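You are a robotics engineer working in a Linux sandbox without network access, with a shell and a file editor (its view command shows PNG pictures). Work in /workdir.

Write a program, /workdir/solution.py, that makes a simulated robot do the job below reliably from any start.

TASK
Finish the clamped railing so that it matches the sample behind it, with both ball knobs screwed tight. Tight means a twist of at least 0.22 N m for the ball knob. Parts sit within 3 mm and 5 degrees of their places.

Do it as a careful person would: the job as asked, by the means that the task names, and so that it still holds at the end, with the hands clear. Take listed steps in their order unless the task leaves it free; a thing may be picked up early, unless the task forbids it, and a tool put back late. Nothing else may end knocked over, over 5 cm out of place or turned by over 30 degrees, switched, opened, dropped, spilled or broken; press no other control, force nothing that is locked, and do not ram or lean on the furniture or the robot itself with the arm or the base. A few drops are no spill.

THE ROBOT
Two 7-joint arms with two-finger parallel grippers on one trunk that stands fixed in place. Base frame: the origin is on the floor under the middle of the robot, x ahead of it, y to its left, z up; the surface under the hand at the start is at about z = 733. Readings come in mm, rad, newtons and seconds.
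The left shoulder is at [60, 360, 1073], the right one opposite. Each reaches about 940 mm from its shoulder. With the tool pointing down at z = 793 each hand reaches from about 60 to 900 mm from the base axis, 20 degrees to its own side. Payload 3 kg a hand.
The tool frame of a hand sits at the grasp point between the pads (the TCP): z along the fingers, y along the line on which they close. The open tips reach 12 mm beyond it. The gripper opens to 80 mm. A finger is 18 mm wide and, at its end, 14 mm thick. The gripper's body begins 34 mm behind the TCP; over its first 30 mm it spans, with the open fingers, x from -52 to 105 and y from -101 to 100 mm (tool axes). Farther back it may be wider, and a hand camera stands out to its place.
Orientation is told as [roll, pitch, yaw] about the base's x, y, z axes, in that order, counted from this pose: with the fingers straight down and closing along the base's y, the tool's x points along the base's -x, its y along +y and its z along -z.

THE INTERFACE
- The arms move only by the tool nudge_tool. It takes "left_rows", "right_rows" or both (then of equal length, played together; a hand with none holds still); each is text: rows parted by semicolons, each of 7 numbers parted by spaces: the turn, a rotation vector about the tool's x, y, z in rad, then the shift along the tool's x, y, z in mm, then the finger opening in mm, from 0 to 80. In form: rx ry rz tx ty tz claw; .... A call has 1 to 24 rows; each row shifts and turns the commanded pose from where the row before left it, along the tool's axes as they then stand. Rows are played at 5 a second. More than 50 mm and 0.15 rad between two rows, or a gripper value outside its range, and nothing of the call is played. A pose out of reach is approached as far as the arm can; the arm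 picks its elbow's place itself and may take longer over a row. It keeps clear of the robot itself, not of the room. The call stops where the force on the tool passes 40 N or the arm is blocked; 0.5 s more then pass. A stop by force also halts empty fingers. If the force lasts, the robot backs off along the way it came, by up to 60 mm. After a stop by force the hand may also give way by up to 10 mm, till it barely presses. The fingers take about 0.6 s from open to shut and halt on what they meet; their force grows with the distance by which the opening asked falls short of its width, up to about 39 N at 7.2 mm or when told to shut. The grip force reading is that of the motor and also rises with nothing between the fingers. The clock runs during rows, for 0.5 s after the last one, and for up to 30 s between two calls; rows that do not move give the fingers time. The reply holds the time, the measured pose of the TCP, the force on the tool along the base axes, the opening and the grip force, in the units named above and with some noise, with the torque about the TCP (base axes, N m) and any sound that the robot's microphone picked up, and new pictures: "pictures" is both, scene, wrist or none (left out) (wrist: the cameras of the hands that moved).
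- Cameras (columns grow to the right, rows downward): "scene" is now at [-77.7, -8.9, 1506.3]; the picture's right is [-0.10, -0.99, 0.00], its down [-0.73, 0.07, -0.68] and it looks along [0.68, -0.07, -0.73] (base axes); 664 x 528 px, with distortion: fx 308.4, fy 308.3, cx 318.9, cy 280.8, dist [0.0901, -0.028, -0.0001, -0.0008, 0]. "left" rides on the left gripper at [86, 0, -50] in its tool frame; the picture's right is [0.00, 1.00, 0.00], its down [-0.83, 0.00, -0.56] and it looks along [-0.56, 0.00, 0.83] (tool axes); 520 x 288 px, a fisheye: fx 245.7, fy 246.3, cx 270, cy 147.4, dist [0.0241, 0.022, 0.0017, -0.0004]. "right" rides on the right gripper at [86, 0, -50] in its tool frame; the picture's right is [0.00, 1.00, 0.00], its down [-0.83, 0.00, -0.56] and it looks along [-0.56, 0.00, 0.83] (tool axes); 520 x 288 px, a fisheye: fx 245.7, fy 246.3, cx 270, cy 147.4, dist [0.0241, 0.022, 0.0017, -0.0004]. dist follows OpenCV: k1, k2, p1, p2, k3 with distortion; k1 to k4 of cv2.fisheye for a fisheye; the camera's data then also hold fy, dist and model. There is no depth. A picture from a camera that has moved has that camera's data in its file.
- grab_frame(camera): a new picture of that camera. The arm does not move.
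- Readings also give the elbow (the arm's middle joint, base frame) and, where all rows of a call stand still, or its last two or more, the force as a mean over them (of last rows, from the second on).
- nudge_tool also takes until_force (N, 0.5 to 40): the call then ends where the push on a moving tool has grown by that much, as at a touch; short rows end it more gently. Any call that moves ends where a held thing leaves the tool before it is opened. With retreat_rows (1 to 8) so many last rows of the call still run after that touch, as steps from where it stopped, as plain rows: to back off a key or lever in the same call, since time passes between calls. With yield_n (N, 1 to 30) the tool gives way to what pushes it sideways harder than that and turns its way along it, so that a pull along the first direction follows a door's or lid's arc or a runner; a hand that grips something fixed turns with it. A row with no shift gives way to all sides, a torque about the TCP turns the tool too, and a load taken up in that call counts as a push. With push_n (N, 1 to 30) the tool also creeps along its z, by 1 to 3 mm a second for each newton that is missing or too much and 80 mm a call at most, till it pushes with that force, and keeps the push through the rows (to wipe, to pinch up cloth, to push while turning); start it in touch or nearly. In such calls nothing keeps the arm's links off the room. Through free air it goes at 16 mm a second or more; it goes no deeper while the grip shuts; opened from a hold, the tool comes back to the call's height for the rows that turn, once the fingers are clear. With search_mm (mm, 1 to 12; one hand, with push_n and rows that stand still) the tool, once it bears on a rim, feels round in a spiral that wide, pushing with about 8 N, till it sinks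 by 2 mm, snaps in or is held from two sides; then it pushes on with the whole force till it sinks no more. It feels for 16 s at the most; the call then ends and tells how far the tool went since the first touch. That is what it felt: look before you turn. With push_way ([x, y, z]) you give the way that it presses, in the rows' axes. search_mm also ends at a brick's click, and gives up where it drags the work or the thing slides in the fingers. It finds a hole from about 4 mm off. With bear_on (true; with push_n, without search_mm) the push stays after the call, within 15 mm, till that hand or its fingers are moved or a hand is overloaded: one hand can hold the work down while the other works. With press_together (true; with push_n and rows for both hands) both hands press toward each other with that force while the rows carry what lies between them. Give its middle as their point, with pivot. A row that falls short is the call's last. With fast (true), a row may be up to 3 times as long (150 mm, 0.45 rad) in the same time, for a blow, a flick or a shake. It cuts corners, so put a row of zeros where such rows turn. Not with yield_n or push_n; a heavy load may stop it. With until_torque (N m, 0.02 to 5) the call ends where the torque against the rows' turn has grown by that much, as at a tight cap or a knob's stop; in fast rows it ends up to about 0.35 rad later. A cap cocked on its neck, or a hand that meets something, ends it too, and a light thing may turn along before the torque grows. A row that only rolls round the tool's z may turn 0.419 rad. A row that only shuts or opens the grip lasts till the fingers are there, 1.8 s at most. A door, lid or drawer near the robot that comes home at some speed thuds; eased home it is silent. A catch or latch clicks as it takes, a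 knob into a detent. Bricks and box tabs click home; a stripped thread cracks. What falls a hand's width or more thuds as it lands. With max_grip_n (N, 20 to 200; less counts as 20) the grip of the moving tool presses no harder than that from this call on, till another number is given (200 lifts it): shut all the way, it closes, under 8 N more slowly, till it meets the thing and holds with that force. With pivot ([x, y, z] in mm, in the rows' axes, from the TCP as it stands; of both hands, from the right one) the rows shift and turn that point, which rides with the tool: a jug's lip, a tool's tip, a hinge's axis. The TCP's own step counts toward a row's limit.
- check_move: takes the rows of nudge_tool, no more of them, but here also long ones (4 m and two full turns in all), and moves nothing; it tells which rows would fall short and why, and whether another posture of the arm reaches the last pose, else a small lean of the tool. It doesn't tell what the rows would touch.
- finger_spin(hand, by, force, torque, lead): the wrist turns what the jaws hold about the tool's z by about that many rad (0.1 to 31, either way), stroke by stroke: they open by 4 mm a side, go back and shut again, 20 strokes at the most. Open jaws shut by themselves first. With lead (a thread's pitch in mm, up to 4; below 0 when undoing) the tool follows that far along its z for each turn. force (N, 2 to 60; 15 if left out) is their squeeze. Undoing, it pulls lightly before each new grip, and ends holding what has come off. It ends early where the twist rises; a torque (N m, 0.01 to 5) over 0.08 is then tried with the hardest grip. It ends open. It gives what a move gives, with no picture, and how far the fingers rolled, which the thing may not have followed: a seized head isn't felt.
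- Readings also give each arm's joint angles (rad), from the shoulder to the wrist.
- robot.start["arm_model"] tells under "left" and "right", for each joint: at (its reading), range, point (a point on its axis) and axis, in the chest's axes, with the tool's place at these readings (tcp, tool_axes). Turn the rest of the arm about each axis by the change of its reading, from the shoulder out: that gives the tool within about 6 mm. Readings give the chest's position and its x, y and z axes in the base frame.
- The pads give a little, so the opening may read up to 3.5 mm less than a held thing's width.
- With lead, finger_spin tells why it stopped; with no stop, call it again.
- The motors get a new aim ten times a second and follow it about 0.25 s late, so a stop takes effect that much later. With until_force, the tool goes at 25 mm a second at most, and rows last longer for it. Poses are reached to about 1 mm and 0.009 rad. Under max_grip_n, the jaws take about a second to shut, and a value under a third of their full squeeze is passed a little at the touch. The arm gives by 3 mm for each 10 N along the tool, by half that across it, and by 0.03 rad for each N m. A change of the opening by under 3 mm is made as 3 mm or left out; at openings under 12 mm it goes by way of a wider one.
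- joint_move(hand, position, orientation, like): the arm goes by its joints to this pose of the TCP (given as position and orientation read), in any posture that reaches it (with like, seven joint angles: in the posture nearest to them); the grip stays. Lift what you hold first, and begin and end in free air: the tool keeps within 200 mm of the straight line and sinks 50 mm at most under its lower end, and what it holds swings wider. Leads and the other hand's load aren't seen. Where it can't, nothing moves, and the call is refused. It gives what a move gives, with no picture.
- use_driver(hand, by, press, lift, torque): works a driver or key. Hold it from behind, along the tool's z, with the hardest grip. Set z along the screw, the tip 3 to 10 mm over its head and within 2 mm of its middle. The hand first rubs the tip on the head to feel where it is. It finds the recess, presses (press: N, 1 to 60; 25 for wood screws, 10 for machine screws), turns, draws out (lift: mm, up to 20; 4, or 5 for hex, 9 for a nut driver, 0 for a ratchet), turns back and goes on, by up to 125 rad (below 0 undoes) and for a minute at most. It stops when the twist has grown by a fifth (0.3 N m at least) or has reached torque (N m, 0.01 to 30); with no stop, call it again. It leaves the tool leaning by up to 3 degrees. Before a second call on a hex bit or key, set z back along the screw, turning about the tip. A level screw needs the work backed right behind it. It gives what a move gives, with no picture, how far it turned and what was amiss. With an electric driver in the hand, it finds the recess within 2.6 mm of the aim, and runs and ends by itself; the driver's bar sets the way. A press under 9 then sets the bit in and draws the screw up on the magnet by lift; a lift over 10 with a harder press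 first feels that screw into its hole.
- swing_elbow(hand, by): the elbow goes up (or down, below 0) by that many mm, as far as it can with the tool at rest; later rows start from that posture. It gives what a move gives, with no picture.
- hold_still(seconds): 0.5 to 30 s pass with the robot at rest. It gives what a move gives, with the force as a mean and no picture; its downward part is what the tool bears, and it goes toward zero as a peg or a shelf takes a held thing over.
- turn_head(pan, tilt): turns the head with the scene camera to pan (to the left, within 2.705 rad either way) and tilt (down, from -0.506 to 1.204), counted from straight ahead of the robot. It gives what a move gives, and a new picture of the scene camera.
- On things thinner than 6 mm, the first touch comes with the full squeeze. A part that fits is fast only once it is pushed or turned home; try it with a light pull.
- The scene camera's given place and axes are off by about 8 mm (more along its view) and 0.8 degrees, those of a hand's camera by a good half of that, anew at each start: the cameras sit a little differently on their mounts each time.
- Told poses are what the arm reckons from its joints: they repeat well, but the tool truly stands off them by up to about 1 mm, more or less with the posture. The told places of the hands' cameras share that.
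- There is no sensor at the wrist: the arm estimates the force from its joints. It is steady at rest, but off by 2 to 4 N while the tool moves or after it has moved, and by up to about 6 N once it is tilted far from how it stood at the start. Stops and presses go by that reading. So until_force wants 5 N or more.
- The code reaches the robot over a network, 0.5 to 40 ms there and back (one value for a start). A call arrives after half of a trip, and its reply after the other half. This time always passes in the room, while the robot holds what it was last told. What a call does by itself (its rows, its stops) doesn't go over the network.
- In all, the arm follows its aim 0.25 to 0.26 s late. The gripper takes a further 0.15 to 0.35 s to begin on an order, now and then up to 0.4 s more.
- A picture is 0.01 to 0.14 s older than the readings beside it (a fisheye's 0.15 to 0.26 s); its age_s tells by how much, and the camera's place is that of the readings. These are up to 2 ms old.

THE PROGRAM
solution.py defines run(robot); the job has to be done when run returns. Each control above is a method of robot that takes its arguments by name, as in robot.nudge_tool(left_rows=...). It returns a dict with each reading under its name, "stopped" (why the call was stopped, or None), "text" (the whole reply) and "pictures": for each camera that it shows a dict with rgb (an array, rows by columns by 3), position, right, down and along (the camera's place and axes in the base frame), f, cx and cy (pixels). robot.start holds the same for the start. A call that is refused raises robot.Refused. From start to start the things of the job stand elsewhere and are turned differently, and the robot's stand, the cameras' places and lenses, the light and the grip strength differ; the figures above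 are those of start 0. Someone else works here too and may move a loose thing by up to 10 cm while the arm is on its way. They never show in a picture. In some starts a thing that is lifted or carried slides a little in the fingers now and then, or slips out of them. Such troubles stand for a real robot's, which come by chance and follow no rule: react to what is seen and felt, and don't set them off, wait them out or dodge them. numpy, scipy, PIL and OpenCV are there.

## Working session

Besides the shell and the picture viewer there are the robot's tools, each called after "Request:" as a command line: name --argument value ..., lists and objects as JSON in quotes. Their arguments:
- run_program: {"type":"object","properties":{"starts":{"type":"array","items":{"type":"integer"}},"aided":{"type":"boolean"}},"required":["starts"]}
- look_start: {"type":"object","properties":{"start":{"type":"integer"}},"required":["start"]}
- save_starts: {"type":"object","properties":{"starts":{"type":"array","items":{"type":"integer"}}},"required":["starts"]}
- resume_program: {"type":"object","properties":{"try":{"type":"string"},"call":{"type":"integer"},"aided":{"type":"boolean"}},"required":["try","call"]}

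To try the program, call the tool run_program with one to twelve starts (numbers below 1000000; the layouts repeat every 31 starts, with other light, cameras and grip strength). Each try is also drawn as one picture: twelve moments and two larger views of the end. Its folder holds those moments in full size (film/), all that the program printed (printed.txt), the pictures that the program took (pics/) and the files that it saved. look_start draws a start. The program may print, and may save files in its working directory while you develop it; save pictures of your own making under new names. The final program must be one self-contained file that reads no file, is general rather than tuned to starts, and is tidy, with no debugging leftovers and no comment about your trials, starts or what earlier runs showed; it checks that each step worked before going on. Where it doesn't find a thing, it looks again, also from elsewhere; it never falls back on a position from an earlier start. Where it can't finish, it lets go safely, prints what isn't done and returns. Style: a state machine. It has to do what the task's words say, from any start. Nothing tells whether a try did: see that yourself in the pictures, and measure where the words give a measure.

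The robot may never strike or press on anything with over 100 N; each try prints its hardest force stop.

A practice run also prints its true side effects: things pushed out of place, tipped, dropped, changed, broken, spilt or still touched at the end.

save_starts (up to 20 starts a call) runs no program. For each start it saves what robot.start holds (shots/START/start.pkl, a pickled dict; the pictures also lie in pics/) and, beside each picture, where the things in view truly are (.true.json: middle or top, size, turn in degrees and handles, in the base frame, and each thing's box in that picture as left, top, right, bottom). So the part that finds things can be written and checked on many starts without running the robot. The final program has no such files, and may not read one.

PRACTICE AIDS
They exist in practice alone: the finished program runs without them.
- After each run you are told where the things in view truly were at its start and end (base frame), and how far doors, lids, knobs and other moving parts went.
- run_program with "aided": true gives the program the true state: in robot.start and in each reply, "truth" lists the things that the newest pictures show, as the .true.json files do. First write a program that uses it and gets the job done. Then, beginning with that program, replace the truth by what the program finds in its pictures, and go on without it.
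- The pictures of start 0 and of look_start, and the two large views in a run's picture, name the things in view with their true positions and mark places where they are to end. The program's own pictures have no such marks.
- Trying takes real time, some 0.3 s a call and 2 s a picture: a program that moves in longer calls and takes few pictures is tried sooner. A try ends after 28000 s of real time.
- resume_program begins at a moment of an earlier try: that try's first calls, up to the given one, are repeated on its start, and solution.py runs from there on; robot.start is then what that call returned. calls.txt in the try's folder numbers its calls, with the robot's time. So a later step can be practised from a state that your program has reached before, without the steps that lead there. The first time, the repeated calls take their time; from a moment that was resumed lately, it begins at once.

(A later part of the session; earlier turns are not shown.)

```bash
cd /workdir; cat dev/src/06* dev/src/09*
```

```text
# ---------------------------------------------------------------- ways to grip a part

@dataclass(eq=False)
class Grip:
    """The tool's pose in a part's axes, the width between the pads, and how much this grip is liked."""
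    tool: np.ndarray
    width: float
    merit: float
    pitch: float
    along: float


def clear_of_body(shape, tool):
    points = carried(inverse(tool), shape.edges[:, 0])
    return not ((points > HAND_BODY[:, :1] - 3) & (points < HAND_BODY[:, 1:] + 3)).all(-1).any()


def grips_on(shape, choices, back=2.0, skews=(0, 180), to_shape=np.eye(4)):
    """Grips at places along a part's axis, pitched toward its foot, that keep the hand off the part."""
    grips = []
    for (along, degrees, merit), skew in itertools.product(choices, np.radians(skews)):
        pitch = np.radians(degrees)
        tool = to_shape @ pose(along * UP, turn([0, -np.pi / 2 - pitch, 0]) @ yawed(np.pi + skew)) @ pose(-back * UP)
        if clear_of_body(shape, tool):
            points = carried(inverse(tool), shape.edges[:, 0])
            width = 2 * np.abs(points[(np.abs(points[:, 0]) < 10.5) & (points[:, 2] < 12), 1]).max()
            grips.append(Grip(tool, width, merit - back / 15, pitch, along))
    return grips


def baluster_grips(shape, places):
    """The usual grips on a baluster, and shallow ones for where it lies hemmed in."""
    crosswise = [(along, degrees, merit - abs(degrees) / 100) for along, merit in places for degrees in range(-30, 31, 15)]
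    usual = grips_on(shape, crosswise + [(71, 45, 0), (-71, -45, -0.5), (71, 60, 0), (71, 75, 0), (71, 90, 0.2)])
    return usual, grips_on(shape, crosswise, 6.0)


GRIPS, SPARE_GRIPS = {}, {}
GRIPS[VASE], SPARE_GRIPS[VASE] = baluster_grips(VASE, [(-31, 0.3), (0, 0), (36, 0), (71, -0.3), (-71, -0.3)])
GRIPS[BOBBIN], SPARE_GRIPS[BOBBIN] = baluster_grips(BOBBIN, [(0, 0.3), (42, 0), (71, -0.3)])
GRIPS[KNOB] = grips_on(KNOB, [(0, degrees, degrees / 180) for degrees in (45, 60, 75, 90)])
SPARE_GRIPS[KNOB] = (grips_on(KNOB, [(0, degrees, -1) for degrees in (-15, 10, 30)], skews=(0, 25, -25, 180, 155, 205))
                     + grips_on(KNOB, [(-4, 0, -1.5)], skews=(90, 270)))
GRIPS[RAIL] = grips_on(RAIL, [(along, degrees, -abs(along) / 60 - abs(degrees) / 40)
                              for along in range(-60, 61, 20) for degrees in (0, -10, 10, -20, 20, -30, 30)],
                       to_shape=pose(rotation=np.array([[0, 0, 1], [0, -1, 0], [1, 0, 0]])))
SAME_POSES = {BOBBIN: [pose(), pose(rotation=turn([np.pi, 0, 0]))], RAIL: [pose(), pose(rotation=yawed(np.pi))]}
GAPS = (2.5, 4, 7, 12)


def pressing_grips(shape, places):
    """Shut fingertips set on a lying baluster, with their end, or an edge of it, level across the baluster."""
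    down, grips = pose(rotation=turn([0, -np.pi / 2, 0])), []
    for (along, radius, merit), (yaw, pitch) in itertools.product(places, grid(np.arange(24) * np.pi / 12, np.arange(-4, 5) / 4)):
        if not pitch or abs(np.cos(yaw)) > 0.45:
            tip = pose([radius, 0, along], turn([yaw, 0, 0]) @ turn([0, pitch, 0])) @ down
            edge = -9 * np.sign(np.round(tip[0, 0], 3))
            grips.append(Grip(tip @ pose([-edge, 0, -12]), 0, merit - abs(pitch) - abs(np.sin(yaw)) / 2, pitch, along))
    return [grip for grip in grips if clear_of_body(shape, grip.tool)]


PRESSES = {VASE: pressing_grips(VASE, [(-31, 17, 0), (71, 13, -0.7), (-71, 7.5, -1.5)]),
           BOBBIN: pressing_grips(BOBBIN, [(0, 14, 0), (71, 13, -0.7), (-71, 13, -0.7)])}


def fitting_grips(seat):
    """The grips with which a part can be put into its seat."""
    grips, up = GRIPS[seat.shape], seat.local[2, 2]
    if seat.shape is KNOB:
        return [g for g in grips if g.pitch > 1.5]
    return grips if seat.shape is RAIL else [g for g in grips if up * g.along > 60 and up * g.pitch > 0.5]


def upright(at):
    return np.abs(at[..., 2, 2]) > 0.8


def rolls(part):
    return part.shape in PRESSES and not upright(part.pose)


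def spun_level(at):
    """A round part's pose, spun about its axis till its x axis points as far up as it can."""
    return at @ pose(rotation=yawed(np.arctan2(at[..., 2, 1], at[..., 2, 0])))


def spins(shape, at, coarse=False):
    """The turns about its axis by which a grip on a part can be shifted."""
    if not shape.round:
        degrees = [0]
    elif upright(at).all():
        degrees = np.arange(0, 360, 45 if coarse else 10)
    else:
        degrees = [0] if coarse else np.arange(-30, 31, 6)
    return pose(rotation=yawed(np.radians(degrees)))


def off_table(tools):
    """Draws tools back along their fingers, by a few mm at most, till the tips clear the table."""
    tips = carried(tools, grid([-9, 9], [-30, 30], [12]))[..., 2].min(-1)
    back = np.clip((TABLE + 3.5 - tips) / np.maximum(-tools[..., 2, 2], 0.3), 0, 6)
    return shifted(tools, -back[..., None] * tools[..., :3, 2])


def way_out(tools):
    """The steepest way up in the plane of the pads."""
    return unit(UP - tools[..., :3, 1] * tools[..., 2, 1, None])


def footprint(shape, poses):
    """A part's points, brought down to where anything that stands beside it is met."""
    return carried(poses, shape.cloud) * [1, 1, 0] + (TABLE + 12) * UP


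@dataclass
class Hold:
    """A hand at a grip on a part."""
    hand: str
    grip: Grip
    part_pose: np.ndarray
    tool: np.ndarray
    opening: float
    score: float


GOOD, FAIR = 1.0, 0.5


def best_score(holds):
    return max((hold.score for hold in holds), default=-np.inf)


class Planner:
    """Finds holds on parts, and free spots on the table from which a part can be fitted."""

    def __init__(self, arms):
        self.arms, self.failed = arms, []

    @staticmethod
    def ease(tools, width, terrain):
        """How far hands may be off before they touch anything, and the opening that allows most."""
        ease, opening = np.zeros(len(tools)), np.zeros(len(tools))
        left = np.flatnonzero((tools[:, 2, 2] < -0.45) & (terrain.room(carried(tools, finger_cloud(width + 5))) > 0))
        body = carried(tools[left], BODY_CLOUD)
        body_room = np.minimum(terrain.room(body), 2 * (body[..., 2].min(1, initial=np.inf) - TABLE - 2))
        for gap in np.minimum(GAPS, (80 - width) / 2):
            fingers = terrain.room(carried(tools[left], finger_cloud(width + 2 * gap)))
            room = np.minimum(np.minimum(fingers, body_room), gap)
            better = room > ease[left]
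            ease[left[better]], opening[left[better]] = room[better], width + 2 * gap
        return ease, opening

    def rate(self, hand, tools, ease, terrain, lift):
        """Scores for tool poses that the arm reaches, also lift mm higher; minus infinity for the others."""
        arm, scores = self.arms[hand], np.full(len(tools), -np.inf)
        left = np.flatnonzero((ease > 0) & (np.linalg.norm(place(tools) - arm.shoulder, axis=1) < 1000))
        if len(left):
            joints, slack = arm.solve(tools[left])
            above, miss = arm.approach(joints, shifted(tools[left], lift * UP), 4)
            slack = np.where(miss < 1, np.minimum(slack, arm.slack(above)), -1)
            room = terrain.link_room(arm.links(joints)) - LINK_GAP
            good = (slack > 0.04) & (room > 2)
            merit = (np.log(ease[left]) + 0.7 * np.log(np.clip(slack, 0.01, 0.4) / 0.4) + 0.5 * np.log(np.clip(room, 1, 25) / 25)
                     - np.abs(tools[left, 2, 1]) - 0.1 * np.abs(joints[:, [2, 4, 6]]).sum(1))
            scores[left[good]] = merit[good]
        for failed in self.failed:
            scores -= 0.8 * (np.abs((tools - failed) * [50, 50, 50, 1]).max((1, 2)) < 20)
        return scores

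    def holds(self, shape, at, terrain, grips=None, hands=HANDS, each=1):
        """The best hold or holds of each hand with each grip on a part at a pose, best first."""
        starts = at @ np.array(SAME_POSES.get(shape, [pose()]))
        starts = spun_level(starts) if shape.round else starts
        grips = GRIPS[shape] if grips is None else grips
        poses = (starts[:, None] @ spins(shape, at)).reshape(-1, 4, 4)
        tools = off_table(poses @ np.array([grip.tool for grip in grips])[:, None])
        ease, opening = np.swapaxes([self.ease(t, grip.width, terrain) for t, grip in zip(tools, grips)], 0, 1)
        holds = []
        for hand in hands:
            scores = self.rate(hand, tools.reshape(-1, 4, 4), ease.ravel(), terrain, 35).reshape(ease.shape)
            holds += [Hold(hand, grip, poses[k], tools[g, k], opening[g, k], scores[g, k] + grip.merit)
                      for g, grip in enumerate(grips) for k in np.argsort(-scores[g])[:each] if scores[g, k] > -np.inf]
        return sorted(holds, key=lambda hold: -hold.score)

    def best_at(self, hold, shape, spots, terrain):
        """The best score of a hold's hand and grip on a part at each of some spots."""
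        turns = spins(shape, spots, coarse=True)
        tools = off_table(spots[:, None] @ turns @ hold.grip.tool).reshape(-1, 4, 4)
        ease = self.ease(tools, hold.grip.width, terrain)[0]
        return self.rate(hold.hand, tools, ease * (ease >= 4), terrain, 35).reshape(len(spots), -1).max(1)

    def picks(self, part, terrain):
        """The holds on a loose part; the spare ones too where the usual ones are poor."""
        holds = self.holds(part.shape, part.pose, terrain)
        if best_score(holds) < GOOD and part.shape in SPARE_GRIPS and not upright(part.pose):
            holds += self.holds(part.shape, part.pose, terrain, SPARE_GRIPS[part.shape])
        return sorted(holds, key=lambda hold: -hold.score)

    @staticmethod
    def free_spots(shape, lying, frame, terrain):
        """Resting poses on the table before the frame, with room round the part; and that room."""
        yaws = range(0, 360, 30) if lying else [0] if shape is KNOB else [-30, -15, 0, 15, 30, 150, 165, 180, 195, 210]
        x, y, yaw = grid(np.arange(-400, 401, 40), np.arange(80, 340, 30), np.radians(yaws)).T
        spots = frame @ shifted(resting(shape, x, y, yaw, lying), -place(frame)[2] * UP)
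        clouds = footprint(shape, spots)
        room = terrain.room(clouds)
        local = carried(inverse(frame), clouds)
        free = (room >= 20) & (np.abs(local[..., 0]).max(1) < 470) & (local[..., 1].max(1) < 350)
        return spots[free], room[free]

    def stations(self, part, lying, holds, fits, frame, terrain):
        """Pairs of a hold and a spot to put the part with it, best where one of the fits takes it up again."""
        spots, room = self.free_spots(part.shape, lying, frame, terrain)
        if not len(spots):
            return []
        later = np.max([self.best_at(fit, part.shape, spots, terrain) + fit.score for fit in fits] + [0 * room - 20], axis=0)
        later += np.log(room) - np.linalg.norm(place(spots) - place(part.pose), axis=1) / 600
        options, useful = [], []
        for hold in (hold for hold in holds if useful.count(hold.hand) < 4):
            near = np.linalg.norm(place(spots)[:, :2] - self.arms[hold.hand].shoulder[:2], axis=1) < 800
            best = np.argsort(np.where(near, -later, np.inf))[:200]
            scores = self.best_at(hold, part.shape, spots[best], terrain) + later[best] + 3 * hold.score
            options += [(scores[k], hold, spots[best[k]]) for k in np.argsort(-scores)[:12] if scores[k] > -np.inf]
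            useful += [hold.hand] * bool(scores.max() > -np.inf)
        return [option[1:] for option in sorted(options, key=lambda option: -option[0])]

    def way_stations(self, part, holds, fits, frame, terrain):
        """Stations for a part; a toppled knob that no hold stands up is laid where another does."""
        found = self.stations(part, part.shape in PRESSES, holds, fits, frame, terrain)
        if found or part.shape is not KNOB:
            return found
        righting = [Hold(hand, grip, part.pose, grip.tool, 80, 0) for hand in HANDS for grip in GRIPS[KNOB]]
        return self.stations(part, True, holds, righting, frame, terrain)


class Shoving:
    """Plans how fingertips that press on a lying baluster bring it to a better place.

    The baluster slides lengthwise with them, and rolls crosswise by half of their way.
    Its places are cells, counted in steps along and across it.
    """
    CELL, SPAN, COSTS = np.array([[12], [6]]), np.array([26, 14]), np.array([0.04, 0.09])

    def __init__(self, planner, part, terrain):
        self.planner, self.part, self.terrain, self.grips = planner, part, terrain, PRESSES[part.shape]
        self.tools = spun_level(part.pose) @ np.array([grip.tool for grip in self.grips])
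        across = unit(np.cross(part.pose[:3, 2], UP))
        self.ways = self.CELL * np.array([np.cross(UP, across), across])
        crosswise = np.abs(self.tools[:, :3, 1] @ across)
        self.tracks = np.where([grip.pitch == 0 for grip in self.grips], 10 + 6 * crosswise, 16 * crosswise)
        self.jam, self.presses = functools.cache(self.jam), functools.cache(self.presses)

    def moved(self, cell):
        return shifted(self.part.pose, cell @ self.ways)

    def jam(self, cell):
        """How many of the baluster's points would be close to other things."""
        return (self.terrain.room(footprint(self.part.shape, self.moved(cell))[:, None]) < 2.5).sum()

    def presses(self, cell):
        """The score of each hand with each press when the fingertips are at a cell."""
        tools = shifted(self.tools, cell @ self.ways)
        ease = np.minimum(self.terrain.room(carried(tools, hand_cloud(0))), 12)
        scores = np.array([self.planner.rate(hand, tools, ease * (ease > 1), self.terrain, 35) for hand in HANDS])
        return scores + [grip.merit for grip in self.grips]

    def along(self, path):
        """The fingertips' cells as the baluster goes through some cells in one stroke, and the presses' scores."""
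        rolled = path[:, 1] - (path[:, 1].max() + path[:, 1].min()) / 2
        cells = path + rolled[:, None] * [0, 1]
        scores = np.min([self.presses(tuple(cell)) for cell in cells], axis=0)
        return cells, np.where(self.tracks >= np.ptp(rolled) * self.CELL[1], scores, -np.inf)

    def paths(self, least):
        """Chains of cells to where the best pick scores over least, the most worthwhile first."""
        queue, done = [(0.0, True, ((0, 0),))], set()
        while queue:
            cost, going_on, path = heapq.heappop(queue)
            cell = path[-1]
            if not going_on:
                yield np.array(path)
            elif cell not in done:
                done.add(cell)
                score = best_score(self.planner.picks(Thing(self.part.shape, self.moved(cell)), self.terrain))
                if score > least and any(cell):
                    heapq.heappush(queue, (cost + 2 * max(GOOD + 0.5 - score, 0), False, path))
                for step in itertools.product((-1, 0, 1), repeat=2):
                    beside = (cell[0] + step[0], cell[1] + step[1])
                    if beside not in done and (np.abs(beside) <= self.SPAN).all() and self.jam(beside) <= self.jam(cell):
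                        press = self.along(np.array([cell, beside]))[1].max()
                        if press > -np.inf:
                            toil = np.abs(step) @ self.COSTS * (1 + max(GOOD - press, 0) / 2)
                            heapq.heappush(queue, (cost + toil, True, path + (beside,)))

    def strokes(self, path):
        """Holds that go along all of a path, each with the fingers' way from there and the baluster's shift."""
        cells, scores = self.along(path)
        way = cells @ self.ways
        for h, k in zip(*np.unravel_index(np.argsort(-scores, axis=None)[:10], scores.shape)):
            if scores[h, k] > -np.inf:
                hold = Hold(HANDS[h], self.grips[k], self.part.pose, shifted(self.tools[k], way[0]), 0, scores[h, k])
                yield hold, way[1:] - way[0], path[-1] @ self.ways

    def first_strokes(self, least):
        """The strokes with which a way to a better place can begin, the best ways and the longest strokes first."""
        tried = set()
        for path in itertools.islice(self.paths(least), 12):
            for count in range(min(len(path), 9), 1, -1):
                if path[:count].tobytes() not in tried:
                    tried.add(path[:count].tobytes())
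                    yield from self.strokes(path[:count])
# ---------------------------------------------------------------- what to do next

@dataclass
class Step:
    """A hold on a part and what for: to fit it into a seat, to shove it, or else to lay it aside."""
    part: Thing
    hold: Hold
    seat: Seat = None
    stroke: np.ndarray = None
    shift: np.ndarray = None


def approach_stops(tool):
    """Where the tool pauses on its way down to a pose: high over it, just clear of the part, and there."""
    near = shifted(tool, 30 * way_out(tool))
    return [shifted(near, 65 * UP), near, tool]


class Tactics:
    """Offers next steps, the most useful first."""

    def __init__(self, scene, planner):
        self.scene, self.planner = scene, planner

    def later_terrain(self, part, seats):
        """The terrain, without one part, once some seats are filled."""
        return self.scene.terrain(part, [Thing(s.shape, self.scene.frame @ s.local) for s in seats if not s.part])

    def finished_terrain(self, part):
        return self.later_terrain(part, [seat for seat in self.scene.seats if seat.stage == 0])

    def fits(self, part, seat):
        """The holds with which a part goes into a seat when its turn has come."""
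        terrain = self.later_terrain(part, [other for other in self.scene.seats if other.stage < seat.stage])
        return self.planner.holds(seat.shape, self.scene.frame @ seat.local, terrain, fitting_grips(seat))

    def next_fits(self, part):
        """The best few holds that take a part into any empty seat of its shape, scored by the worst seat."""
        seats = [seat for seat in self.scene.seats if seat.shape is part.shape and not seat.part]
        tables = [{(fit.hand, fit.grip): fit for fit in self.fits(part, seat)} for seat in seats]
        fits = [replace(fit, score=min(table[key].score if key in table else -3 for table in tables))
                for key, fit in tables[0].items() if part.shape not in PRESSES or abs(fit.grip.pitch) < 0.9]
        return sorted(fits, key=lambda fit: -fit.score)[:6]

    def lying_on(self, part):
        """The balusters that are propped up on a part."""
        propped = [other for other in self.scene.loose if other is not part and rolls(other)
                   and other.pose[2, 3] > max(part.pose[2, 3], TABLE + 16) + 4]
        return [other for other in propped if Terrain([other]).room(carried(part.pose, part.shape.skin)) < 2.5]

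    def in_the_way(self, part):
        """The loose parts beside a part, and beside the shoves and the hold that would be best without them."""
        bare, places = Terrain(self.scene.fixtures + self.scene.fitted()), part.pose[None]
        if rolls(part) and best_score(self.planner.picks(part, bare)) <= FAIR:
            shoving = Shoving(self.planner, part, bare)
            places = shoving.moved(next(shoving.paths(-np.inf), np.zeros((1, 2))))
        holds = self.planner.picks(Thing(part.shape, places[-1]), bare)[:1]
        cloud = np.concatenate([*footprint(part.shape, places)] + [carried(h.tool, hand_cloud(h.opening)) for h in holds])
        return [other for other in self.scene.loose if other is not part and Terrain([other]).room(cloud) < 35]

    def hemmed_in(self, part):
        """Whether a part has no fair hold at all, or would lose it once the balusters stand."""
        later = best_score(self.planner.picks(part, self.finished_terrain(part)))
        if later > GOOD:
            return False
        now = best_score(self.planner.picks(part, self.scene.terrain(part)))
        return later < now - 0.2 or rolls(part)

    def direct(self, part, seat, least):
        """Steps that take a part to a seat in one grip."""
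        fits = {(fit.hand, fit.grip): fit.score for fit in self.fits(part, seat)}
        picks = self.planner.holds(part.shape, part.pose, self.scene.terrain(part), fitting_grips(seat))
        scores = [(pick.score + fits[pick.hand, pick.grip], pick) for pick in picks
                  if min(pick.score, fits.get((pick.hand, pick.grip), -np.inf) + 1) > least]
        return [(score, Step(part, pick, seat)) for score, pick in scores]

    def aside(self, part, picks):
        """Steps that lay a part where it is easy to fit from."""
        pairs = self.planner.way_stations(part, picks, self.next_fits(part), self.scene.frame, self.finished_terrain(part))
        return [Step(part, hold) for hold in {id(hold): hold for hold, _ in pairs}.values()]

    def freeing(self, part):
        """Steps that get a part out of where it lies: by a grip, by shoving it, or by clearing its neighbours."""
        for other in self.lying_on(part):
            yield from self.freeing(other)
        terrain = self.scene.terrain(part)
        picks = self.planner.picks(part, terrain)
        score = best_score(picks)
        if score > FAIR:
            yield from self.aside(part, picks)
        if rolls(part):
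            yield from (Step(part, hold, None, *ways) for hold, *ways in Shoving(self.planner, part, terrain).first_strokes(score + 0.4))
        for other in self.in_the_way(part):
            yield from self.aside(other, self.planner.picks(other, self.scene.terrain(other)))
        if score <= FAIR:
            yield from self.aside(part, picks)

    def steps(self):
        seats = self.scene.open_seats()
        due = [part for part in self.scene.loose if any(seat.shape is part.shape for seat in seats)]
        if seats[0].stage == 0:
            hemmed = [part for part in self.scene.loose if self.hemmed_in(part)]
            for part in sorted(hemmed, key=lambda part: -best_score(self.planner.picks(part, self.scene.terrain(part)))):
                yield from self.freeing(part)
        for shape in dict.fromkeys(seat.shape for seat in seats):
            parts = [part for part in due if part.shape is shape]
            for least in (GOOD - 0.3, -np.inf):
                for seat in (seat for seat in seats if seat.shape is shape):
                    options = [option for part in parts if not self.lying_on(part) for option in self.direct(part, seat, least)]
                    yield from (step for _, step in sorted(options, key=lambda option: -option[0])[:6])
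                for part in parts:
                    if least == -np.inf or not (upright(part.pose) or part.laid):
                        yield from self.freeing(part)
```

```bash
cd /workdir; cat dev/src/07* dev/src/08*
```

```text
# ---------------------------------------------------------------- the robot

FREE_PACE, LOADED_PACE, SLOW_PACE = (40, 0.13), (28, 0.1), (10, 0.05)


class Rig:
    """Keeps the readings and the commanded poses, and turns paths into rows."""

    def __init__(self, robot):
        self.robot, self.readings = robot, dict(robot.start)
        chest = pose(self.readings["chest position"], np.array(self.readings["chest axes"]).T)
        self.arms = {hand: Arm(self.readings["arm_model"][hand], chest) for hand in HANDS}
        self.cameras = {name: Camera(np.repeat([5, 0.009] if name in HANDS else [10, 0.015], 3))
                        for name in HANDS + ("scene",)}
        self.aims = {hand: self.tool(hand) for hand in HANDS}
        self.openings = {hand: min(self.width(hand), 80) for hand in HANDS}
        pictures = self.readings["pictures"]
        self.mounts = {hand: inverse(self.tool(hand)) @ told_pose(pictures[hand]) for hand in HANDS}
        for name, picture in pictures.items():
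            self.view(name, picture)

    def call(self, control, **arguments):
        try:
            reply = getattr(self.robot, control)(**arguments)
        except self.robot.Refused as refusal:
            raise Setback(f"{control} was refused: {refusal}") from None
        self.readings.update(reply)
        return reply

    def tool(self, hand):
        rotation = Rotation.from_euler("xyz", self.readings[f"{hand}_orientation"]).as_matrix()
        return pose(self.readings[f"{hand}_position"], rotation @ TOOL_DOWN)

    def joints(self, hand):
        return np.array(self.readings[f"{hand}_joint angles"], float)

    def width(self, hand):
        return self.readings[f"{hand}_gripper_width"]

    def force(self, hand):
        return np.array(self.readings[f"{hand}_contact_force"], float)

    def other_arm(self, hand):
        """Points along the arm and across the hand that is not this one."""
        other = other_hand(hand)
        across = carried(self.tool(other), np.array([[0, -60, -60], [0, 60, -60], [60, 0, -40]]))
        return np.concatenate([self.arms[other].links(self.joints(other)[None])[0], across])

    def view(self, name, picture):
        boxes = [hand_boxes(self.tool(hand), self.width(hand)) for hand in HANDS]
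        for hand in set(HANDS) - {name}:
            arm = self.arms[hand]
            links = arm.links(self.joints(hand)[None])[0]
            links = np.concatenate([links, np.linspace(arm.shoulder, links[0], 4)[:-1]])
            boxes += [(pose(links), np.full((len(links), 3), 65.0)),
                      (self.tool(hand)[None] @ pose([70, 0, -60]), np.array([[40.0, 18, 28]]))]
        told = self.tool(name) @ self.mounts[name] if name in HANDS else told_pose(picture)
        return View(picture, told, self.cameras[name], joined(*boxes))

    def look(self, name):
        return self.view(name, self.call("grab_frame", camera=name)["pictures"][name])

    def settle_aim(self, hand, aim):
        """The commanded pose cannot be far from the measured one; after a stop it is not known otherwise."""
        tool = self.tool(hand)
        gap = inverse(tool) @ aim
        shift, spin = place(gap), turn_vector(axes(gap))
        believed = np.linalg.norm(shift) < 2.5 and np.linalg.norm(spin) < 0.02
        self.aims[hand] = tool @ pose(np.clip(shift, -0.8, 0.8), turn(np.clip(spin, -0.005, 0.005))) if believed else tool

    def play(self, hand, path, opening=None, **options):
        """Leads the tool through some poses and lets it come to rest; gives why it stopped, if it did."""
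        if opening is not None:
            self.openings[hand] = float(np.clip(opening, 0, 80))
        path = list(path)
        path += [path[-1] if path else self.aims[hand]] * 2
        while path:
            part, path = path[:24], path[24:]
            steps = inverse(np.array([self.aims[hand]] + part[:-1])) @ np.array(part)
            rows = "; ".join(" ".join(f"{x:.5f}" for x in (*spin, *shift, self.openings[hand]))
                             for spin, shift in zip(turn_vector(axes(steps)), place(steps)))
            stopped = self.call("nudge_tool", **{f"{hand}_rows": rows}, **options)["stopped"]
            self.settle_aim(hand, self.tool(hand) if stopped else part[-1])
            if stopped:
                return stopped
        return None

    def glide(self, hand, goal, pace=SLOW_PACE, **options):
        """A straight move; gives why it stopped, if it did."""
        start = self.aims[hand]
        shift, spin = place(goal) - place(start), turn_vector(axes(goal) @ axes(start).T)
        count = int(np.ceil(max(np.linalg.norm(shift) / pace[0], np.linalg.norm(spin) / pace[1], 1)))
        shares = np.arange(1, count + 1)[:, None] / count
        return self.play(hand, pose(place(start) + shares * shift, turn(shares * spin) @ axes(start)), **options)

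    def grip(self, hand, *openings):
        """Moves only the fingers, through these openings."""
        self.openings[hand] = float(np.clip(openings[-1], 0, 80))
        rows = "; ".join(f"0 0 0 0 0 0 {opening:.1f}" for opening in np.clip(openings + openings[-1:] * 3, 0, 80))
        self.call("nudge_tool", **{f"{hand}_rows": rows})

    def holding(self, hand):
        return self.openings[hand] == 0 and self.width(hand) > 7

    def miss(self, hand, goal):
        """How far the tool is from a pose, with 0.01 rad counted as 1 mm."""
        gap = inverse(goal) @ self.tool(hand)
        return max(np.linalg.norm(place(gap)), 100 * np.linalg.norm(turn_vector(axes(gap))))

    def route(self, hand, goal, terrain, load=None, opening=None):
        cloud = hand_cloud(self.width(hand))
        if opening is not None:
            cloud = np.concatenate([cloud, finger_cloud(opening)])
        if load is not None:
            cloud = np.concatenate([cloud, load])
        return find_route(self.arms[hand], self.joints(hand), self.aims[hand], goal, cloud, terrain,
                          self.other_arm(hand), FREE_PACE if load is None else LOADED_PACE)

    def reaches(self, hand, stops, terrain, load=None, opening=None):
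        """Whether there is a route to the first of some poses, and the arm can go straight on through the others."""
        path, arm = self.route(hand, stops[0], terrain, load, opening), self.arms[hand]
        if path is None:
            return False
        last_stretch = arm.poses(steps_along(arm.course(np.array(stops)), *SLOW_PACE))
        if not terrain.room(carried(last_stretch, BODY_CLOUD)).all():
            return False
        postures = arm.follow(self.joints(hand), np.concatenate([path, last_stretch]))
        return postures is not None and (terrain.link_room(arm.links(postures)) > LINK_GAP).all()

    def travel(self, hand, goal, terrain, load=None, opening=None):
        """Takes the hand, and the points of its load, to a pose through free air; False if there is no way."""
        path = self.route(hand, goal, terrain, load, opening)
        if path is None:
            return False
        stopped = self.play(hand, path, opening)
        if not stopped and 2 < self.miss(hand, goal) < 40:
            stopped = self.glide(hand, goal)
        if stopped or self.miss(hand, goal) > 4:
            raise Setback(f"the {hand} hand did not get there: {stopped or 'it fell short'}")
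        return True

    def rest_pose(self, hand):
        arm = self.arms[hand]
        side = np.sign(arm.shoulder[1])
        return arm.poses(np.array([arm.shoulder[0] + 330, arm.shoulder[1] + side * 230, 1140, 0, 0, side * 0.3]))

    def park(self, hand, terrain):
        """Takes a hand to its side of the table, and the arm to an easy posture."""
        rest, arm = self.rest_pose(hand), self.arms[hand]
        easy = arm.solve(rest[None])[0][0]
        if self.miss(hand, rest) > 5 and not self.travel(hand, rest, terrain, opening=80):
            high = arm.course(self.aims[hand])
            high[:3] = arm.drawn_in(high, 1180)[:3]
            self.glide(hand, shifted(self.aims[hand], 60 * UP), until_force=15)
            self.glide(hand, arm.poses(high), LOADED_PACE)
        if np.abs(self.joints(hand) - easy).max() > 0.25 and place(self.tool(hand))[2] > 1100:
            angles = Rotation.from_matrix(axes(rest) @ TOOL_DOWN).as_euler("xyz")
            self.call("joint_move", hand=hand, position=place(rest).tolist(), orientation=angles.tolist(), like=easy.tolist())
            self.settle_aim(hand, rest)
        if self.miss(hand, rest) > 30:
            raise Setback(f"the {hand} hand did not get back to its side")

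    def viewpoints(self, hand, points, distance, terrain, boxes, merit):
        """Tool poses from which a hand's camera sees some points, best first; merit(cameras) adds to their scores."""
        arm, target = self.arms[hand], points.mean(0)
        leans = [(0, 0)] + [size * yawed(a)[:2, 0] for size in (0.3, 0.6) for a in np.arange(6) * np.pi / 3]
        course = np.array([[0, 0, 0, *lean, yaw] for lean in leans for yaw in np.arange(12) * np.pi / 6])
        rotations = axes(arm.poses(course))
        sight = rotations @ unit(np.array([-0.46, 0, 0.89]))
        ranges = distance * np.array([1, 1.25, 1.55, 1.9])[:, None, None]
        tools = pose(target - ranges * sight - rotations @ place(HAND_CAMERA), rotations).reshape(-1, 4, 4)
        tools = tools[(place(tools)[:, 0] > 300) & (terrain.room(carried(tools, hand_cloud(80)[::2])) >= 20)
                      & (place(tools)[:, 2] > TABLE + 90)]
        if len(tools):
            joints, slack = arm.solve(tools)
            links = arm.links(joints)
            tools = tools[(slack > 0.15) & (terrain.link_room(links) > 25) & clear_of_arm(links, tools, self.other_arm(hand))]
        if not len(tools):
            return tools
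        cameras = tools @ HAND_CAMERA
        x, y, z = np.moveaxis(carried(inverse(cameras), points), -1, 0)
        seen = (np.abs(np.arctan2(x, np.hypot(y, z))) < 0.85) & (np.abs(np.arctan2(y, z) + 0.08) < 0.43)
        seen &= ~hidden(place(cameras)[:, None], points, boxes)
        score = 4 * seen.mean(1) - 1.5 * np.log(np.linalg.norm(place(cameras) - target, axis=1) / distance)
        score -= 0.5 * angle_between(tools[:, :3, 2], -UP)
        score -= np.linalg.norm((arm.course(tools) - arm.course(self.aims[hand])) * [1, 1, 1, 200, 200, 150], axis=1) / 900
        return tools[np.argsort(-score - merit(cameras))]

    def look_at(self, hand, points, distance, terrain, boxes, merit):
        """A picture of some points by a hand's camera, or None if the hand finds no place for it."""
        for tool in self.viewpoints(hand, points, distance, terrain, boxes, merit)[:6]:
            if self.travel(hand, tool, terrain, opening=80):
                return self.look(hand)
        return None
# ---------------------------------------------------------------- what is known of the table

def guard(low, high, at=pose()):
    """A block of space to keep out of."""
    return Thing(Shape("guard", [block(low, high, "other", 100)]), at)


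class Scene:
    """Finds and keeps the poses of the frame, the fixed things round it and the parts."""

    def __init__(self, rig):
        self.rig, self.frame, self.surveyed = rig, None, False
        self.fixtures, self.loose, self.seats = [], [], []

    def fitted(self):
        return [seat.part for seat in self.seats if seat.part]

    def things(self, but=None):
        return [thing for thing in self.fixtures + self.loose + self.fitted() if thing is not but]

    def missing(self):
        """The shapes of the parts that are neither fitted nor known to lie somewhere."""
        shapes = [seat.shape for seat in self.seats if not seat.part]
        for part in self.loose:
            shapes.remove(part.shape)
        return shapes

    def open_seats(self):
        """The empty seats whose turn it is."""
        empty = [seat for seat in self.seats if not seat.part]
        return [seat for seat in empty if seat.stage == empty[0].stage]

    def guards(self):
        """Wherever something may stand that has not been found yet."""
        if self.frame is None:
            return [guard((350, -800, TABLE), (1150, 800, TABLE + 320))]
        zones = [((-450, -400, -36), (450, -120, 290)), ((-700, -120, -36), (700, 400, 30)),
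                 ((-700, -120, -36), (-250, 400, 160)), ((250, -120, -36), (700, 400, 160))]
        return [guard(*zone, self.frame) for zone in zones if not self.surveyed]

    def terrain(self, but=None, extra=()):
        return Terrain(self.things(but) + self.guards() + list(extra))

    def park(self):
        terrain = self.terrain()
        for hand in HANDS:
            self.rig.park(hand, terrain)

    def locate(self):
        """Finds the frame with the head's camera, turning the head if it has to."""
        pan, tilt = self.rig.readings["head pan, tilt"]
        for turn_by in (0, -0.3, 0.3, -0.6, 0.6):
            if turn_by:
                self.rig.call("turn_head", pan=pan + turn_by, tilt=tilt)
            view = self.rig.look("scene")
            self.frame = find_frame(view)
            if self.frame is not None:
                self.fixtures = [Thing(FRAME, self.frame)]
                return
        raise Setback("the frame is not in sight")

    def tour(self, hand, targets, varied=False):
        """Pictures of sets of points, given in the frame's axes, each from some distance."""
        terrain, boxes, views = self.terrain(), solids(self.things()), []

        def novelty(cameras):
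            target = points.mean(0)
            apart = [angle_between(place(cameras) - target, view.eye - target)
                     + 0.5 * np.linalg.norm(turn_vector(axes(cameras) @ axes(view.pose).T), axis=1) for view in views]
            return 2 * np.minimum(np.min(apart, axis=0), 1.3) if varied and views else 0

        for local, distance in targets:
            points = carried(self.frame, local)
            view = self.rig.look_at(hand, points, distance, terrain, boxes, novelty)
            views += [view] if view else []
        return views

    def side_view(self, hand, thing, boxes, axis):
        """A picture of a thing against a plain background, and along an axis if that can be had."""
        others, cloud = self.things(thing), thing.shape.cloud
        points = carried(thing.pose, cloud[::max(1, len(cloud) // 30)])
        alike = solids(others, thing.shape.colours[-1])

        def clarity(cameras):
            plain = ~backed(place(cameras)[:, None], points, alike, 3)
            return 3 * plain.mean(1) + 2 * np.abs(unit(place(cameras) - place(thing.pose)) @ axis)

        return self.rig.look_at(hand, points, 260, self.terrain(thing, [thing]), joined(solids(others), boxes), clarity)

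    def table_views(self, close_ups=False, distance=330):
        """Pictures of the whole table by all cameras; with close_ups, also of the frame's holes from several sides."""
        holes = grid(SLOT_X, [0], [2])
        whole = np.concatenate([holes, grid([-POST_X, POST_X], [0], [STUD_TOP])])
        zones = [((0, 100, 200, 300), (-48, -90, -160)), ((250, 370, 490), (-120, 20, 160)), ((0, 120, 240), (50, 150, 280))]
        views = [self.rig.look("scene")]
        for hand, side in zip(HANDS, (1, -1)):
            if close_ups:
                views += self.tour(hand, [(whole, 330), (holes, 200), (holes, 280), (holes, 240)], varied=True)
            views += self.tour(hand, [(grid(side * np.array(xs), ys, [-20]), distance) for xs, ys in zones])
            self.rig.park(hand, self.terrain())
        return views

    def calibrate(self, views):
        """Fits the frame and the mounts of the cameras to each other."""
        fit = fit_shape(FRAME, self.frame, views, [], level_prior(TABLE + FRAME_FOOT, give=0.5),
                        (30, 22, 16, 12, 8, 6, 4, 2.5, 2), list(self.rig.cameras.values()))
        if fit.support < 0.55:
            for camera in self.rig.cameras.values():
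                camera.adjust(np.zeros(6))
            raise Setback("the cameras do not agree on where the frame is")
        self.frame = self.fixtures[0].pose = fit.pose

    def read_pattern(self, views):
        """Finds the sample and learns from it which baluster goes where."""
        sample = find_sample(views, self.frame)
        if sample is None:
            raise Setback("the sample is not in sight")
        boxes = solids(self.fixtures)
        pattern = read_sample(views, sample, boxes)
        for hand in HANDS:
            if pattern is None:
                points = carried(inverse(self.frame) @ sample, grid(SLOT_X, [0], [30, 120]))
                views = views + self.tour(hand, [(points, 300), (points, 380)], varied=True)
                self.rig.park(hand, self.terrain())
                pattern = read_sample(views, sample, boxes)
        if pattern is None:
            raise Setback("the sample's balusters cannot be made out")
        self.seats = railing_seats(pattern)
        self.fixtures += [Thing(SAMPLE, sample)] + [Thing(s.shape, sample @ s.local) for s in self.seats if s.stage == 0]

    def take_stock(self, views):
        """Forgets the loose parts and finds them anew, with the racks that are not known yet."""
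        for seat in self.seats:
            if seat.part and self.gone(seat.part, views):
                seat.part, seat.tight = None, False
        self.loose = []
        racks = [shape for shape in (LONG_RACK, SHORT_RACK) if all(thing.shape is not shape for thing in self.fixtures)]
        for thing in find_parts(views, self.frame, self.things(), self.missing() + racks):
            (self.fixtures if thing.shape in racks else self.loose).append(thing)
        self.surveyed = self.surveyed or not self.missing()

    def gone(self, thing, views):
        """Whether views that have a thing's place in sight do not show it there."""
        found = [find_edges(view, thing.shape, thing.pose, self.things(thing), 4) for view in views]
        shown = sum((edges.weights > 0.3).sum() for edges in found)
        due = sum(((edges.weights > 0.3) | edges.due).sum() for edges in found)
        return due > 0.3 * len(outline(thing.shape, np.array([300.0, 0, 300]))[0]) and shown < 0.35 * due

    def refit(self, part, views, reaches=(8, 5, 3, 2), swing=0.03):
        """Corrects a loose part's pose by new views; False if they do not show it about there."""
        def prior(at):
            spin = turn_vector(axes(aligning(part.shape, part.pose, at)))
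            return np.append(spin / [0.01, 0.01, swing], (at[2, 3] - part.pose[2, 3]) / 0.7)

        fit = fit_shape(part.shape, part.pose, views, self.things(part), prior, reaches)
        if trusted(fit) and fit.error < 3:
            part.pose = fit.pose
        return trusted(fit)

    def anchor(self, views, held=None):
        """Takes out what each view is off by, so that it shows the frame where the frame is."""
        others = self.things(self.fixtures[0]) + [held] * bool(held)
        for view in views:
            fit = fit_shape(FRAME, self.frame, [view], others, near_prior(self.frame, 1.0, 0.002), (5, 3, 2))
            if trusted(fit):
                view.told = self.frame @ inverse(fit.pose) @ view.told
        return views
```

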